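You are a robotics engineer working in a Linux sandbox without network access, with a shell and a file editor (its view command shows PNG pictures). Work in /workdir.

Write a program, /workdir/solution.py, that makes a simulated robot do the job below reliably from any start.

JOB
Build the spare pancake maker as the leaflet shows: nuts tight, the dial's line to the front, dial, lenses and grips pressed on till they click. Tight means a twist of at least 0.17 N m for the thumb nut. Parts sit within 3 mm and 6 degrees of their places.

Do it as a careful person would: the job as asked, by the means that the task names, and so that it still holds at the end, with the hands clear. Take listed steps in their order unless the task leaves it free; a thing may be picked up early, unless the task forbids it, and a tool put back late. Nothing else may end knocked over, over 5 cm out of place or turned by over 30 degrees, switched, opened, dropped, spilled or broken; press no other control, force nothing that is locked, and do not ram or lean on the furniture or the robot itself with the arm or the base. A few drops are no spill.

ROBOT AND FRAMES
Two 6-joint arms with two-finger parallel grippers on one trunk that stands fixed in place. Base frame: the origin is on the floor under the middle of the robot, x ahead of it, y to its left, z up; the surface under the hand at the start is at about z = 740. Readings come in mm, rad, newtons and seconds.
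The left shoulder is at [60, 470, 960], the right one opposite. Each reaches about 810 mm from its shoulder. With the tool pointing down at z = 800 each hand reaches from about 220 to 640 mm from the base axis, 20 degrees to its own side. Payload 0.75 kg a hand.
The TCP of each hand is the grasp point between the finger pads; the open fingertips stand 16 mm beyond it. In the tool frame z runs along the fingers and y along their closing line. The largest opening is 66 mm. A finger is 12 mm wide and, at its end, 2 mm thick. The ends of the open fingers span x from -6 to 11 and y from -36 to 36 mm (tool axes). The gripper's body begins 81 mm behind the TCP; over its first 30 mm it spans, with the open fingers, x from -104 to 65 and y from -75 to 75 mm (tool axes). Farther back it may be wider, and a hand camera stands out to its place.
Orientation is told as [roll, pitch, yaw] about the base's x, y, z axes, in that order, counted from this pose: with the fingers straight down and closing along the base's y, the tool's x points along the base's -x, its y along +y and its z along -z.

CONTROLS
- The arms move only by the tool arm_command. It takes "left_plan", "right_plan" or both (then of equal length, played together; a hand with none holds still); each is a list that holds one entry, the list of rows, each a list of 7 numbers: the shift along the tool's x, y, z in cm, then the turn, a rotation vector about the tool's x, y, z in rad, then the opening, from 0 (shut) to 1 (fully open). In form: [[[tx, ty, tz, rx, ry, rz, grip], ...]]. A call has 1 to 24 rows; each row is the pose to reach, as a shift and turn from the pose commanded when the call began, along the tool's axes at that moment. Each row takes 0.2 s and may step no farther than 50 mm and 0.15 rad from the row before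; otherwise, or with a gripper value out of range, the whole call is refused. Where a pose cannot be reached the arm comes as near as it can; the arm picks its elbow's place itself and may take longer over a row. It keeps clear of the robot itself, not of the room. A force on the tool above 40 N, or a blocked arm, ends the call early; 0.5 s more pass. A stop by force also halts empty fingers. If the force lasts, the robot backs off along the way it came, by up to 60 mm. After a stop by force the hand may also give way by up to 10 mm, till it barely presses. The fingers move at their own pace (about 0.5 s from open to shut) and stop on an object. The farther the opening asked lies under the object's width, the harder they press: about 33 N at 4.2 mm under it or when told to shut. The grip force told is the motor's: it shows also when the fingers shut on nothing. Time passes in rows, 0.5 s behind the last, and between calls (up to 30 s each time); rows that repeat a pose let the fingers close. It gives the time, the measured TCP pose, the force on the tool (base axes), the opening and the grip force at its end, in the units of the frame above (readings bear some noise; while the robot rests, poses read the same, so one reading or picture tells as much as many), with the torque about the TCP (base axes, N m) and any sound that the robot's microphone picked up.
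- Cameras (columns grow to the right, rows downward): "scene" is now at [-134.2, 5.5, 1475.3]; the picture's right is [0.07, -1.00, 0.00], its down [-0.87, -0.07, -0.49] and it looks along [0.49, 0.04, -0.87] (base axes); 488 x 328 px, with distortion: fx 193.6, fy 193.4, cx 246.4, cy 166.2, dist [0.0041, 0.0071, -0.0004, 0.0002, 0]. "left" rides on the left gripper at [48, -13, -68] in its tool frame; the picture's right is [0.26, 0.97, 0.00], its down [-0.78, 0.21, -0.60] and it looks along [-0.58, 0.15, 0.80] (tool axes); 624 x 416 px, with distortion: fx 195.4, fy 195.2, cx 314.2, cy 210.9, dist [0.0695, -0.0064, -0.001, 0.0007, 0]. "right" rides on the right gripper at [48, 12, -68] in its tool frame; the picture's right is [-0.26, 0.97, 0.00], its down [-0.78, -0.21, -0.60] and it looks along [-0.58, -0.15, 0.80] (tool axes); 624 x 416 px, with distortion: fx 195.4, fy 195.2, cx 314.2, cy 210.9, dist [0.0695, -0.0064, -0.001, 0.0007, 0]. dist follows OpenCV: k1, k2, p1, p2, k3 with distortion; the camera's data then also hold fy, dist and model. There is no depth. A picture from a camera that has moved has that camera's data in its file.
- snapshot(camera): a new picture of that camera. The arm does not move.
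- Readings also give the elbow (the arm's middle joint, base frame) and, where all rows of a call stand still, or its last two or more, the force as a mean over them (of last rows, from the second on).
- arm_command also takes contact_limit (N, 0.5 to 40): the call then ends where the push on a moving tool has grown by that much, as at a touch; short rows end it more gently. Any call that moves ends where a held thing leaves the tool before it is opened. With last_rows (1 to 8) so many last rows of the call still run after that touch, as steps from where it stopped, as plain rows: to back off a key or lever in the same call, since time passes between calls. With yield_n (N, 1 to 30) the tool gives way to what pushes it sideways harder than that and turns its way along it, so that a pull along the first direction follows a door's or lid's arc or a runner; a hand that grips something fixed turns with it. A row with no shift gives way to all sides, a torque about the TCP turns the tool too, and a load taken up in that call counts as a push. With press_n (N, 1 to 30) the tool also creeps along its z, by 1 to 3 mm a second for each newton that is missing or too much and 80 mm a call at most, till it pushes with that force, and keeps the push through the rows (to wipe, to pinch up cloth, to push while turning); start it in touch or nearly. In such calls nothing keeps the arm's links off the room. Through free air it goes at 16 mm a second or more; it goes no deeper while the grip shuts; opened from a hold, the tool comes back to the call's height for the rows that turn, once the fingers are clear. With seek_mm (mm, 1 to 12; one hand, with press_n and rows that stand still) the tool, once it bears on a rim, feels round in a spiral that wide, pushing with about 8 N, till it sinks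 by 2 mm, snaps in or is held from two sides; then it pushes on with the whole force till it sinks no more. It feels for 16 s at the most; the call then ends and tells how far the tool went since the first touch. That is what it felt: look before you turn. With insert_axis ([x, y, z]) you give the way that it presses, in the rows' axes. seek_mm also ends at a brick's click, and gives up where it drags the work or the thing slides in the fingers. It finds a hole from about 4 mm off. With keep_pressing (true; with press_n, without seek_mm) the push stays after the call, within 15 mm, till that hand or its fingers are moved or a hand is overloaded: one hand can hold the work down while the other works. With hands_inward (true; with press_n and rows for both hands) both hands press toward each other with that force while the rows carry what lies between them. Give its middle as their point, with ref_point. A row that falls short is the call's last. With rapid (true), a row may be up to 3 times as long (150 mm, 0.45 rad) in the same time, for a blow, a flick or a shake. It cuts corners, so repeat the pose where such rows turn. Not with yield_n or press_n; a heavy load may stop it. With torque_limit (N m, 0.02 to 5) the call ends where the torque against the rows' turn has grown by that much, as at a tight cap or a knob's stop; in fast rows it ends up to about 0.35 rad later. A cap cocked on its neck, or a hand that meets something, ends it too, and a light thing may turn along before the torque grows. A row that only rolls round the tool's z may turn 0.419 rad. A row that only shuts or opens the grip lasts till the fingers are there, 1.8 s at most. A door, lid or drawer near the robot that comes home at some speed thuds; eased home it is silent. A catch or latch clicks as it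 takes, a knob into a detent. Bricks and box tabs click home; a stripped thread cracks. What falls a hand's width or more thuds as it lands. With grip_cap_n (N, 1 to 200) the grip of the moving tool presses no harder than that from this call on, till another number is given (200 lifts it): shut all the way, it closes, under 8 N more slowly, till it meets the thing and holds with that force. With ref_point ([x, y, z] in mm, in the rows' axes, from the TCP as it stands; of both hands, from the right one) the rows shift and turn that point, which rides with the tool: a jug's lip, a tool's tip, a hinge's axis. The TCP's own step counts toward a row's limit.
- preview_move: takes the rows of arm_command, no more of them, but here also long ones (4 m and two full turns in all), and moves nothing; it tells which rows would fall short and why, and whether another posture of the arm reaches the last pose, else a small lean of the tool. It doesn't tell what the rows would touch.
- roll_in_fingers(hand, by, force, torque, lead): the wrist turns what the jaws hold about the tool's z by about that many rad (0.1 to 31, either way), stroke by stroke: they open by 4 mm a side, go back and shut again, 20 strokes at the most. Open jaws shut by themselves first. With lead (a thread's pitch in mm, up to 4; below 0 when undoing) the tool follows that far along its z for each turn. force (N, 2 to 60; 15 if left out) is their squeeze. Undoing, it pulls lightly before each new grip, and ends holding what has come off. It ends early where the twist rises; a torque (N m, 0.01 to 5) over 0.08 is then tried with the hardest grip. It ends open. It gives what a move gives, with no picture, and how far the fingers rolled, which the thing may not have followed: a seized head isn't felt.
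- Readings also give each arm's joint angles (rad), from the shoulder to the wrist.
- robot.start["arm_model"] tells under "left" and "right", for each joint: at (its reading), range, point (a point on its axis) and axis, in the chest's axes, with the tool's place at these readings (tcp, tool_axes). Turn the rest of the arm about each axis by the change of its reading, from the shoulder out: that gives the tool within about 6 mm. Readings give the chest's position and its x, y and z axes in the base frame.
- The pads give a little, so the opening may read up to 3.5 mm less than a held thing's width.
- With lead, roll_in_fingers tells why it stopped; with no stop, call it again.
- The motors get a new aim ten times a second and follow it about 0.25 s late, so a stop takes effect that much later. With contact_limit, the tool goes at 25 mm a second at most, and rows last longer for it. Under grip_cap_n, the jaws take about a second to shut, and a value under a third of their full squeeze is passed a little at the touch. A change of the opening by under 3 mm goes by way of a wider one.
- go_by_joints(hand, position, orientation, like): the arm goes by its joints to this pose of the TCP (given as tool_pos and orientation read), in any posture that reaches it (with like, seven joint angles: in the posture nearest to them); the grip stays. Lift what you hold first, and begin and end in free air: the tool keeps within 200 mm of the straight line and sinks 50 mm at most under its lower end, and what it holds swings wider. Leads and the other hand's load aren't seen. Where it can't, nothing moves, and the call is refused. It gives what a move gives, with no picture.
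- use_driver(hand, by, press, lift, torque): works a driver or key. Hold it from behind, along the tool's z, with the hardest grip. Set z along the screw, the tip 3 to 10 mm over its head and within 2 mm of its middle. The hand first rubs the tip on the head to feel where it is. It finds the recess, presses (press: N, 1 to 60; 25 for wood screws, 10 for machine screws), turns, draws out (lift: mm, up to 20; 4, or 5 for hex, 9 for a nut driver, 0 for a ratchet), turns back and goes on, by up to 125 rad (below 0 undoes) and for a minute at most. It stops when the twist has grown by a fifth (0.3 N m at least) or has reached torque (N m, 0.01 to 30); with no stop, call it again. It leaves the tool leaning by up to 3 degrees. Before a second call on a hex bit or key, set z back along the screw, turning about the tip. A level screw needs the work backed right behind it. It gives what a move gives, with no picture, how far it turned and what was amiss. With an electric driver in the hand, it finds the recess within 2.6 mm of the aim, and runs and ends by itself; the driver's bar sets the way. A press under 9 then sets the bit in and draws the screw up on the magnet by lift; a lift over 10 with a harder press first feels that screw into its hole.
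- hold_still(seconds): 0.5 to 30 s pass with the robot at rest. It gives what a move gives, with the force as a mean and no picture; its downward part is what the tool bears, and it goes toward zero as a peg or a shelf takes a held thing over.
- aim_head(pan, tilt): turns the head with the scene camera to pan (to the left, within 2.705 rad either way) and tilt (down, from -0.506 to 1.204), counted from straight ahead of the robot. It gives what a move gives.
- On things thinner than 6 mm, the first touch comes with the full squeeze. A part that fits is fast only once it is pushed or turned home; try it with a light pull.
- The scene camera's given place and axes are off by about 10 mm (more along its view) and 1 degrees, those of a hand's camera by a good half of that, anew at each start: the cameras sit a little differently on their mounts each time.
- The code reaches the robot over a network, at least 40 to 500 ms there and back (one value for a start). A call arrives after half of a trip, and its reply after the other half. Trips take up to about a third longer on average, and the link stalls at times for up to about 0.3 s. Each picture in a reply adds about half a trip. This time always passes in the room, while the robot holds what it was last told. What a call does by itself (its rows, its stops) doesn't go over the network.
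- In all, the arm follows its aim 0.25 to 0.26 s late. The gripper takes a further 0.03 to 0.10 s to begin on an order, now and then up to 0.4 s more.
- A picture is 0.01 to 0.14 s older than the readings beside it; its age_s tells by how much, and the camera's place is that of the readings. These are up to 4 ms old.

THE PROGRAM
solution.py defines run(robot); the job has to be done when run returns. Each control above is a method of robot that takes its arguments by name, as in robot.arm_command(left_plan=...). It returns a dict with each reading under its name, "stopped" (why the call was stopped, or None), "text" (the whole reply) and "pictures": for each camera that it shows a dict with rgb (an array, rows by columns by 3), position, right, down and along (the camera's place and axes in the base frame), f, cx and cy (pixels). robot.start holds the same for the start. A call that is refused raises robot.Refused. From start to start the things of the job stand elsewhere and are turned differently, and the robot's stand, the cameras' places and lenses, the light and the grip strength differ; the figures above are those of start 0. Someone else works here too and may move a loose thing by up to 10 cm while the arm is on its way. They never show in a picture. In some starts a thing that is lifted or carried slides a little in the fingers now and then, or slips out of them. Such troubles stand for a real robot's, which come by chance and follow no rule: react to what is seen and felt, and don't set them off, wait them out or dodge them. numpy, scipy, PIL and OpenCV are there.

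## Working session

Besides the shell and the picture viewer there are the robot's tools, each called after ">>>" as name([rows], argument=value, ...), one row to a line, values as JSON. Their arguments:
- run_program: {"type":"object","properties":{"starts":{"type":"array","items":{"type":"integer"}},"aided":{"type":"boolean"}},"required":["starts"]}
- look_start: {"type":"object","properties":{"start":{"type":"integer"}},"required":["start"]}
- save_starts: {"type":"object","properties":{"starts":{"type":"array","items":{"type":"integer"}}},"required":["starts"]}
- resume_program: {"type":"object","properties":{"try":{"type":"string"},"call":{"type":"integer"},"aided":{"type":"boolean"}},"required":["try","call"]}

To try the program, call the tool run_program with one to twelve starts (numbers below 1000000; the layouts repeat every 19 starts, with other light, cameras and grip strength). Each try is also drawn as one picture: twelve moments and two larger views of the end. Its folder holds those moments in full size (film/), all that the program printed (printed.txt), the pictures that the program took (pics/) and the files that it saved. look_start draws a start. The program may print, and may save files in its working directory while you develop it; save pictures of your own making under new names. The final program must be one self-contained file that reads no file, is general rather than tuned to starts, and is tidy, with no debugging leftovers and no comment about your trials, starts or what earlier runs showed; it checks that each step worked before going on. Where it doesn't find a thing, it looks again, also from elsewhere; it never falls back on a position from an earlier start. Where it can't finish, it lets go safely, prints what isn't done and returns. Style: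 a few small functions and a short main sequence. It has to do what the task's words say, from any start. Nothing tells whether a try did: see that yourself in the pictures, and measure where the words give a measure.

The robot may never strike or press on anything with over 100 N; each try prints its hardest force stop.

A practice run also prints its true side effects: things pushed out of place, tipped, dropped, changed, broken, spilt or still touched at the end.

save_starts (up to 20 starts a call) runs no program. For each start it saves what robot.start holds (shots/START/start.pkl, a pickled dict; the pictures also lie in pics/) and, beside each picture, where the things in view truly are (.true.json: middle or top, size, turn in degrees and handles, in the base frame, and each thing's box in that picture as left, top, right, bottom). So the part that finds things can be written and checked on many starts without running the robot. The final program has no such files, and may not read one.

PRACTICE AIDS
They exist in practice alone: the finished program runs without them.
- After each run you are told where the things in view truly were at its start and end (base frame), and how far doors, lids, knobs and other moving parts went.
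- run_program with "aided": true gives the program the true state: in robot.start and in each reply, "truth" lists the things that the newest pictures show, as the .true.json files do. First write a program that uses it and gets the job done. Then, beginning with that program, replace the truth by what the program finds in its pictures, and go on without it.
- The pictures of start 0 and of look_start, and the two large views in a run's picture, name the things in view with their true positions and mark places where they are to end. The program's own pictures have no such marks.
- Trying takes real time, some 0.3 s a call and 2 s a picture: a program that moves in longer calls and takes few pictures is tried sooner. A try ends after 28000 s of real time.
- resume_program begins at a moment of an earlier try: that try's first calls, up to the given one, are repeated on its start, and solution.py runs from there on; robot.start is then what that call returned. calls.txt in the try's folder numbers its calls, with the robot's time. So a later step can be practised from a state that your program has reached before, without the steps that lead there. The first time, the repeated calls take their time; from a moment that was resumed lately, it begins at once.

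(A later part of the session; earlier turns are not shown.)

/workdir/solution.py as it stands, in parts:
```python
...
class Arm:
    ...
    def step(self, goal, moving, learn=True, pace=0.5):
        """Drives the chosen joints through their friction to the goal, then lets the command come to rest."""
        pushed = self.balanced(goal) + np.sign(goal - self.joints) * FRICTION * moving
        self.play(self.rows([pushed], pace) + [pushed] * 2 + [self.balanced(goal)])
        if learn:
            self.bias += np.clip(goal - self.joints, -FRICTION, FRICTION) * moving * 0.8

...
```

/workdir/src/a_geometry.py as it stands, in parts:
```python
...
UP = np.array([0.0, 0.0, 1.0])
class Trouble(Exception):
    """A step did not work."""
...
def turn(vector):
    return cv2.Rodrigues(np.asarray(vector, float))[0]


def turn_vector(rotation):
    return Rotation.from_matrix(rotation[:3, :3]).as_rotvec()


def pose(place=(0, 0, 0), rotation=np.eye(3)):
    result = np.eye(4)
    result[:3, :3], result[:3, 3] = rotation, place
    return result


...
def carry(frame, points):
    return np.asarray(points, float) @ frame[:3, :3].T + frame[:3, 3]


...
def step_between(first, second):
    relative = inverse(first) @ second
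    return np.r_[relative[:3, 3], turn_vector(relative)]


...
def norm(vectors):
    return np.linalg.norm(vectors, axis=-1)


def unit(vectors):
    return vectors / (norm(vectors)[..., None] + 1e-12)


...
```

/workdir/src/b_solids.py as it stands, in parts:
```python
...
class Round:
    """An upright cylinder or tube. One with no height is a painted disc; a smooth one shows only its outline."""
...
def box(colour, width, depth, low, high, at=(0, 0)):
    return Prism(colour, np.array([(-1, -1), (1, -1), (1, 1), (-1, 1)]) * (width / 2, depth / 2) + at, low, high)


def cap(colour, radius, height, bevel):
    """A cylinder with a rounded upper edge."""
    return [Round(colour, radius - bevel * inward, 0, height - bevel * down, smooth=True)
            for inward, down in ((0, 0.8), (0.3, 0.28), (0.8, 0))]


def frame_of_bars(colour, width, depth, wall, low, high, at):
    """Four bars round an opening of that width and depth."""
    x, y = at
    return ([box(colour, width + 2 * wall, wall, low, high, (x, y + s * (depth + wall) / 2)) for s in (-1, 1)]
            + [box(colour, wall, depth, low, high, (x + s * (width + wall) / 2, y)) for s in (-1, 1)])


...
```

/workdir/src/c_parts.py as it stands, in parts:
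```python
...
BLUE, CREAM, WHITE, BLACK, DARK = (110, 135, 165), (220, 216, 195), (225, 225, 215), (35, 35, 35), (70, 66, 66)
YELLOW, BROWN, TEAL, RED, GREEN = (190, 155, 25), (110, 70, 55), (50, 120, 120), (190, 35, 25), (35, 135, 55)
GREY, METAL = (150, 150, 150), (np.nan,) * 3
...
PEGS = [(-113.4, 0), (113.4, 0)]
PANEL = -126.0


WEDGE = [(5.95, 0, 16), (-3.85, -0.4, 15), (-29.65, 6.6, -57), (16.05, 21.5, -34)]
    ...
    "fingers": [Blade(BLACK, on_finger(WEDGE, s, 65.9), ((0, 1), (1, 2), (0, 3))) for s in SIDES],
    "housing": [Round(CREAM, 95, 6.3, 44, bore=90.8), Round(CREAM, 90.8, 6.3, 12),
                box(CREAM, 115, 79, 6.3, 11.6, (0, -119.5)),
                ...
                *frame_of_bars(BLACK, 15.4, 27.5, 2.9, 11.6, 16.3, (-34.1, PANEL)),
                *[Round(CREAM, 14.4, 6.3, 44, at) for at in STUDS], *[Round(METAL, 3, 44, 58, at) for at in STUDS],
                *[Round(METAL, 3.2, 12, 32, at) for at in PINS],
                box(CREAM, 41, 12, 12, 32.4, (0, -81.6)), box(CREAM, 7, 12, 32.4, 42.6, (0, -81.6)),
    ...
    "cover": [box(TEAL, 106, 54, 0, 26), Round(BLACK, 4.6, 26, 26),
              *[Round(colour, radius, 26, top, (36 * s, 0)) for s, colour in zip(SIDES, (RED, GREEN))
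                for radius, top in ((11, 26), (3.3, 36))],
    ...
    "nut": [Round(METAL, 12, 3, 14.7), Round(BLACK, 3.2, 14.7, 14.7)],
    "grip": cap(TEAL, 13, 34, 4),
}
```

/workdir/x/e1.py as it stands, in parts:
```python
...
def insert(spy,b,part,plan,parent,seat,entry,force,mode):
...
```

View /workdir/v/a.png

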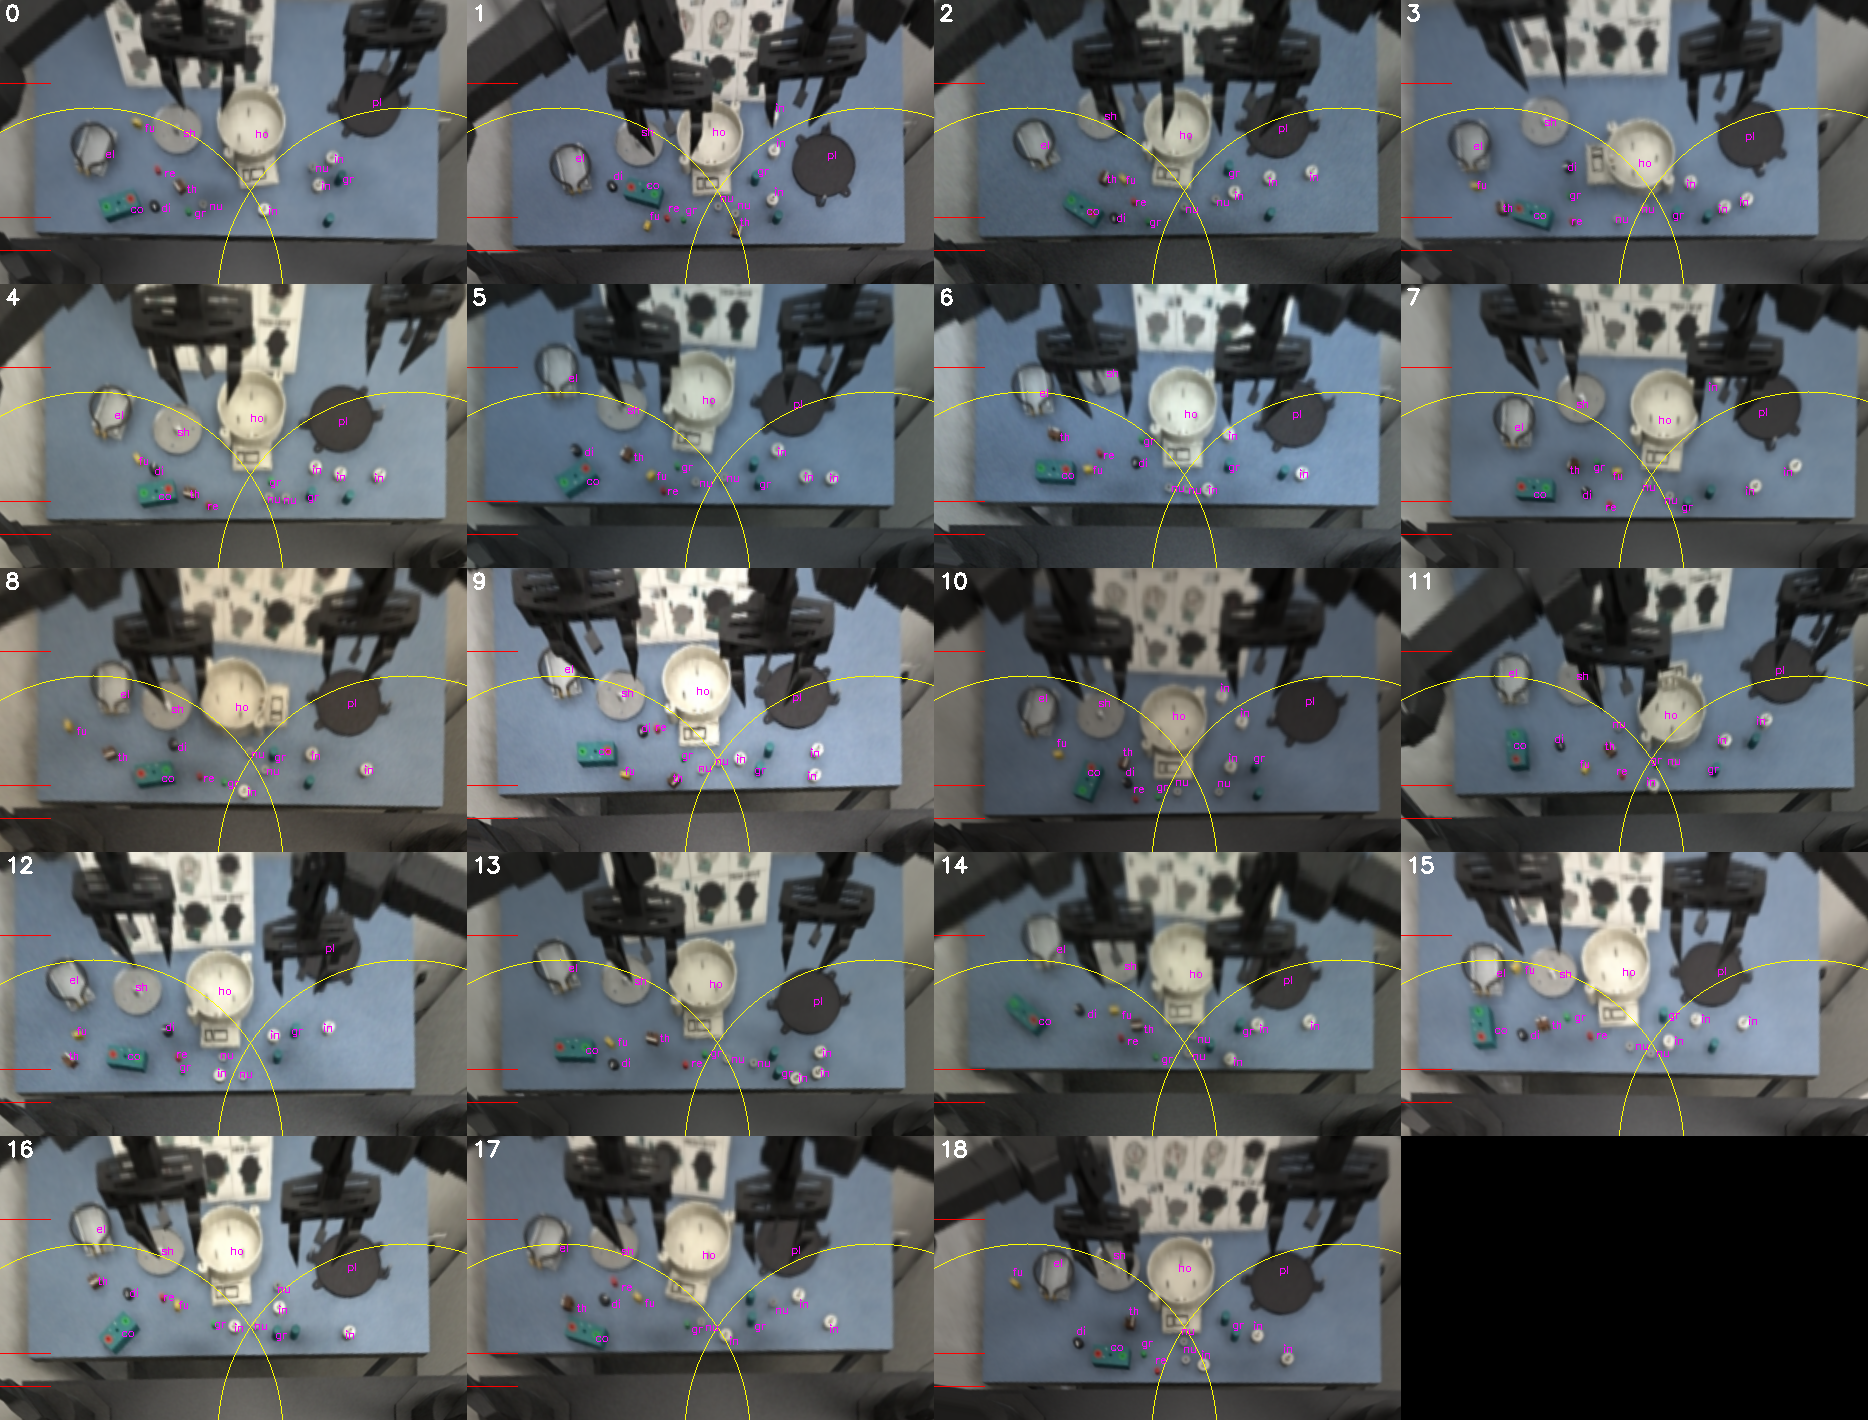

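```bash
cd /workdir && export OMP_NUM_THREADS=1 && cp -r src src_old3 && python - <<'E'
import re
def sub(f,a,b,n=1):
    s=open(f).read(); assert a in s,(f,a); open(f,'w').write(s.replace(a,b,n))
f='src/c_parts.py'
sub(f,'PANEL = -126.0\n\n','PANEL, FUSE, LAMP = -125.0, -34.4, 36.0\n')
s=open(f).read()
a=s.index('    "housing": ['); b=s.index('                *[Round(CREAM, 14.4')
s=s[:a]+'''    "housing": [Round(CREAM, 95, 6.5, 44, bore=90.6), Round(CREAM, 90.6, 6.5, 12),
                box(CREAM, 115, 79, 6.5, 10, (0, -119.2)),
                *frame_of_bars(CREAM, 107.9, 55.2, 3.45, 10, 14.8, (0, PANEL)),
                *frame_of_bars(BLACK, 35.6, 25.4, 3.1, 10, 14.8, (0, PANEL)),
                *frame_of_bars(BLACK, 15.3, 27.3, 3.1, 10, 14.8, (FUSE, PANEL)),
'''+s[b:]
s=s.replace('Round(CREAM, 14.4, 6.3, 44, at)','Round(CREAM, 14.4, 6.5, 44, at)').replace('Round(METAL, 3.2, 12, 32, at)','Round(METAL, 3.2, 12, 32.6, at)').replace('(36 * s, 0)','(LAMP * s, 0)')
s=s.replace('''    "grip": cap(TEAL, 13, 34, 4),
''','''    "grip": cap(TEAL, 13, 34, 4),
    "rest": [box(METAL, 84, 136, 0, 20)],
''')
open(f,'w').write(s)
E
cat > src/e_arm.py <<'E'


# ---------------------------------------------------------------- the arm: kinematics and motion

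SHOULDERS = {"left": np.array([60.0, 470.0, 960.0]), "right": np.array([60.0, -470.0, 960.0])}
UPPER_ARM, FOREARM, WRIST_TO_TOOL = np.array([60.0, 0.0, 300.0]), 299.7, 199.7
LOWEST = np.array([-2.9, -1.7, 0.42, -2.0, 0.35, -2.95])
HIGHEST = np.array([2.9, 1.15, 2.9, 2.0, 2.1, 2.95])
STIFFNESS = np.array([43, 265, 227, 10, 37, 10.4]) * 1000
FRICTION = np.array([5.0, 13.0, 6.0, 0.5, 1.0, 2.0]) / 1000
SCATTER = np.array([3.0, 1.5, 3.0, 3.0, 3.0, 3.0]) / 1000
MIRROR = {"left": np.array([-1, 1, 1, -1, 1, -1]), "right": np.ones(6)}
DOWN = np.diag([-1.0, 1.0, -1.0])
FULL_OPENING = 66.0


def about_y(angle):
    return turn((0, angle, 0))


def about_z(angle):
    return turn((0, 0, angle))


def tool_pose(side, joints):
    upper = about_z(joints[0]) @ about_y(joints[1])
    fore = upper @ about_y(joints[2])
    tool = fore @ about_z(joints[3]) @ about_y(joints[4]) @ about_z(joints[5])
    return pose(SHOULDERS[side] + upper @ UPPER_ARM + fore[:, 2] * FOREARM + tool[:, 2] * WRIST_TO_TOOL, tool)


def joint_angles(side, tools):
    """The elbow-up postures for one or many tool poses. Beyond the reach the elbow comes out straight."""
    wrist = tools[..., :3, 3] - tools[..., :3, 2] * WRIST_TO_TOOL - SHOULDERS[side]
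    upper, crank = norm(UPPER_ARM), math.atan2(UPPER_ARM[0], UPPER_ARM[2])
    bend = np.arccos(np.clip((norm(wrist) ** 2 - upper ** 2 - FOREARM ** 2) / (2 * upper * FOREARM), -1, 1))
    swing = np.arctan2(wrist[..., 1], wrist[..., 0])
    lift = np.arctan2(norm(wrist[..., :2]), wrist[..., 2])
    lift -= np.arctan2(FOREARM * np.sin(bend), upper + FOREARM * np.cos(bend))
    across = np.stack([-np.sin(swing), np.cos(swing), 0 * swing], -1)
    along = np.sin(lift + bend)[..., None] * np.cross(across, UP) + np.cos(lift + bend)[..., None] * UP
    hand = np.stack([np.cross(across, along), across, along], -2) @ tools[..., :3, :3]
    return np.stack([swing, lift - crank, bend + crank, np.arctan2(hand[..., 1, 2], hand[..., 0, 2]),
                     np.arccos(np.clip(hand[..., 2, 2], -1, 1)), np.arctan2(hand[..., 2, 1], -hand[..., 2, 0])], -1)


def jacobian(side, joints, point):
    """How a point of the tool shifts, and how the tool turns, with each joint; in the base's axes."""
    tool, moved = tool_pose(side, joints), [tool_pose(side, joints + step) for step in 1e-5 * np.eye(6)]
    return np.array([np.r_[carry(other, point) - carry(tool, point), turn_vector(other[:3, :3] @ tool[:3, :3].T)]
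                     for other in moved]).T / 1e-5


def own_sag(joints):
    """How far the command must lead each joint to bear the arm's weight."""
    reach = 60 * math.cos(joints[1]) + 300 * math.sin(joints[1]) + 300 * math.sin(joints[1] + joints[2])
    return np.array([0, -4e-5 * reach, -0.011 * math.sin(joints[1] + joints[2]), 0, 0, 0])


def hand_pose(side, place, yaw, lean=0.0):
    """Fingers down, turned by yaw, their tips leaning away from the shoulder."""
    outward = unit(np.r_[np.asarray(place, float)[:2] - SHOULDERS[side][:2], 0])
    return pose(place, turn(lean * np.cross(outward, UP)) @ about_z(yaw) @ DOWN)


class Arm:
    """Moves one arm in terms of its joint readings. The joints are soft, so each command leads its posture."""

    def __init__(self, robot, side):
        self.robot, self.side, self.grip, self.heard = robot, side, 1.0, ""
        self.note(robot.start)
        self.aim, self.aim_known, self.weight, self.weight_at = self.joints, False, 0.0, np.zeros(3)
        self.bias, self.bias_doubt = np.zeros(6), np.full(6, 0.005 ** 2)

    def note(self, reply):
        """Takes in a reply. The joint readings are coarse, so they are blended with the tool's pose."""
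        self.opening, self.heard = reply[self.side + "_opening"], self.heard + reply["text"].partition("heard:")[2]
        joints = np.delete(reply[self.side + "_joint angles"], 2) * MIRROR[self.side]
        tool, slopes = tool_pose(self.side, joints), jacobian(self.side, joints, np.zeros(3))
        spin = Rotation.from_euler("xyz", reply[self.side + "_orientation"]).as_matrix() @ DOWN @ tool[:3, :3].T
        miss = np.r_[reply[self.side + "_tool_pos"] - tool[:3, 3], turn_vector(spin)]
        self.joints = joints + slopes.T @ np.linalg.solve(slopes @ slopes.T + np.diag([300 ** 2] * 3 + [4] * 3), miss)

    def play(self, commands):
        """Sends one row per commanded posture."""
        for first in range(0, len(commands), 24):
            start, chunk = tool_pose(self.side, self.aim), commands[first:first + 24]
            rows = [[*(step_between(start, tool_pose(self.side, joints)) / (10, 10, 10, 1, 1, 1)).tolist(), self.grip]
                    for joints in chunk]
            reply = self.robot.arm_command(**{self.side + "_plan": [rows]})
            self.note(reply)
            self.aim = chunk[-1]
            if reply["stopped"] or "out of reach" in reply["text"]:
                self.aim, self.aim_known = self.joints, False
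                raise Trouble(f"the {self.side} arm stopped: {reply['stopped'] or 'out of reach'}")

    def rows(self, corners, pace):
        """Commands from the first corner on through the others, no farther apart than a row may step."""
        corners = np.array([corners[0], *np.clip(corners[1:], LOWEST - 0.07, HIGHEST + 0.07)])
        fine = np.vstack([corners[:1]] + [np.linspace(a, b, 5)[1:] for a, b in zip(corners, corners[1:])])
        tools = [tool_pose(self.side, joints) for joints in fine]
        steps = np.array([step_between(a, b) for a, b in zip(tools, tools[1:])])
        clock = np.r_[0, np.cumsum(np.maximum(norm(steps[:, :3]) / 44, norm(steps[:, 3:]) / 0.135) / pace + 1e-6)]
        ticks = np.linspace(0, clock[-1], int(clock[-1]) + 2)[1:]
        return list(np.array([np.interp(ticks, clock, column) for column in fine.T]).T)

    def jump(self, joints):
        """Goes to a command in free air. Afterwards the commanded pose is known, whatever it was before."""
        tool, like = tool_pose(self.side, joints), np.insert(joints * MIRROR[self.side], 2, 0.0)
        spin = Rotation.from_matrix(tool[:3, :3] @ DOWN).as_euler("xyz")
        self.note(self.robot.go_by_joints(hand=self.side, position=tool[:3, 3].tolist(), orientation=spin.tolist(),
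                                          like=like.tolist()))
        self.aim, self.aim_known = joints, True

    def set_opening(self, width):
        self.grip = float(np.clip(width / FULL_OPENING, 0, 1))
        self.play([self.aim] * 4)

    def give(self, joints, force, point):
        """How far the command must lead the joints for a point of the tool to push with that force."""
        return jacobian(self.side, joints, point)[:3].T @ force / STIFFNESS

    def balanced(self, joints):
        """The command that holds a posture."""
        load = self.give(joints, UP * self.weight, self.weight_at) if self.weight else 0
        return joints + own_sag(joints) + self.bias + load

    def move(self, *legs, learn=True):
        """Goes along legs, each a list of postures and a pace, and comes to rest. Learns how the joints sag."""
        commands, last = [self.aim], self.joints
        for postures, pace in legs:
            corners = commands[-1:]
            for posture in postures:
                moving = np.abs(posture - last) > 0.0005
                lead = np.sign(posture - last) * FRICTION * moving
                corners, last = corners + [self.balanced(last) + lead, self.balanced(posture) + lead], posture
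            commands += self.rows(corners, pace)
            commands += commands[-1:]
        self.bias_doubt += (0.01 * min(norm(last - self.joints), 0.5)) ** 2 + 0.0005 ** 2
        self.play(commands[1:] + commands[-1:] + self.rows([commands[-1], self.balanced(last)], 1))
        if learn:
            gain = self.bias_doubt / (self.bias_doubt + SCATTER ** 2) * moving
            self.bias += gain * np.clip(last - self.joints, -0.02, 0.02)
            self.bias_doubt *= 1 - gain

    def press(self, force, point):
        """Pushes a point of the tool down for a moment."""
        lead = self.give(self.joints, -UP * force, point)
        pushed = self.balanced(self.joints) + lead + np.tanh(lead / 0.001) * FRICTION
        self.play(self.rows([self.aim, pushed], 0.15) + [pushed] * 2)

    def relax(self):
        self.play(self.rows([self.aim, self.balanced(self.joints)], 0.3))
E
grep -n "heard" -r runs/011_start0/trace.txt | head; grep -n "<" runs/011_start0/trace.txt | head; cat runs/008_start0/printed.txt | cut -c1-300 | head -60
```

```text
185:[155 p35 192s]   < arm_command ['heard: snap']
305:[249 p57 300s]   < arm_command ['heard: snap']
185:[155 p35 192s]   < arm_command ['heard: snap']
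305:[249 p57 300s]   < arm_command ['heard: snap']
above 4.6 [473.6, -83.4, 850.2] [-0.005, -0.002, -0.812] F [-8.8, -9.4, 0.1] [-0.03, 0.1, 0.04] 46.0 0.0 None
    pancake maker housing [508.0, -20.0, 769.0] -80.0 0
down 6.6 [476.8, -80.1, 785.5] [0.009, -0.002, -0.813] F [-1.3, -2.1, 0.8] [0.02, 0.01, 0.04] 46.0 0.1 None
    pancake maker housing [508.0, -20.0, 769.0] -80.0 0
shut 8.5 [475.2, -81.6, 784.0] [-0.004, -0.002, -0.825] F [-4.9, -4.3, 5.8] [-0.07, 0.2, -0.31] 5.0 32.3 None
    pancake maker housing [509.0, -18.0, 769.0] -80.0 0
dragged 10.9 [464.2, -126.2, 783.8] [0.019, 0.003, -0.78] F [5.1, 11.6, 3.4] [-0.34, 0.15, -0.03] 3.8 32.6 None
    pancake maker housing [489.0, -58.0, 769.0] -70.0 0
lifted 12.6 [466.8, -150.9, 790.1] [-0.04, 0.0, -0.81] F [9.9, 7.6, -10.2] [-0.27, 0.18, -0.03] 3.6 33.2 None
    pancake maker housing [493.0, -84.0, 773.0] -72.0 2
lowered 14.2 [471.5, -147.5, 783.7] [-0.007, -0.002, -0.811] F [-0.9, -1.9, 6.4] [-0.29, 0.39, 0.04] 3.6 33.0 None
above peg 23.7 [645.3, -474.0, 827.9] [0.012, 0.007, 0.101] F [-14.6, 1.1, -0.5] [-0.05, -0.04, -0.04] 46.0 0.0 None
    hot plate [634.0, -365.0, 755.0] 96.0 0
down 25.8 [647.8, -474.1, 768.0] [0.01, -0.002, 0.101] F [-1.6, 0.1, 2.5] [-0.06, 0.07, -0.06] 46.0 0.1 None
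    hot plate [634.0, -365.0, 755.0] 96.0 0
shut 27.8 [647.2, -475.3, 767.2] [0.011, 0.004, 0.1] F [-2.1, -0.9, 2.4] [-0.03, 0.05, 0.04] 11.3 33.5 None
    hot plate [634.0, -363.0, 755.0] 96.0 0
lifted 30.5 [637.3, -475.9, 798.5] [0.014, 0.058, 0.101] F [2.6, 0.3, -8.7] [-0.37, -0.09, 0.0] 12.4 33.0 None
    hot plate [631.0, -364.0, 772.0] 92.0 7
held 34.2 [638.1, -475.8, 800.5] [0.014, 0.054, 0.101] F [4.0, -0.3, -7.6] [-0.4, -0.08, -0.01] 12.4 32.9 None
    hot plate [633.0, -365.0, 772.0] 92.0 8
lowered 36.5 [646.8, -475.7, 768.7] [0.011, 0.003, 0.099] F [1.0, 0.0, 3.6] [0.02, 0.23, 0.02] 11.3 32.8 None
wall 1798031262.7487257 1798031324.0814648
```

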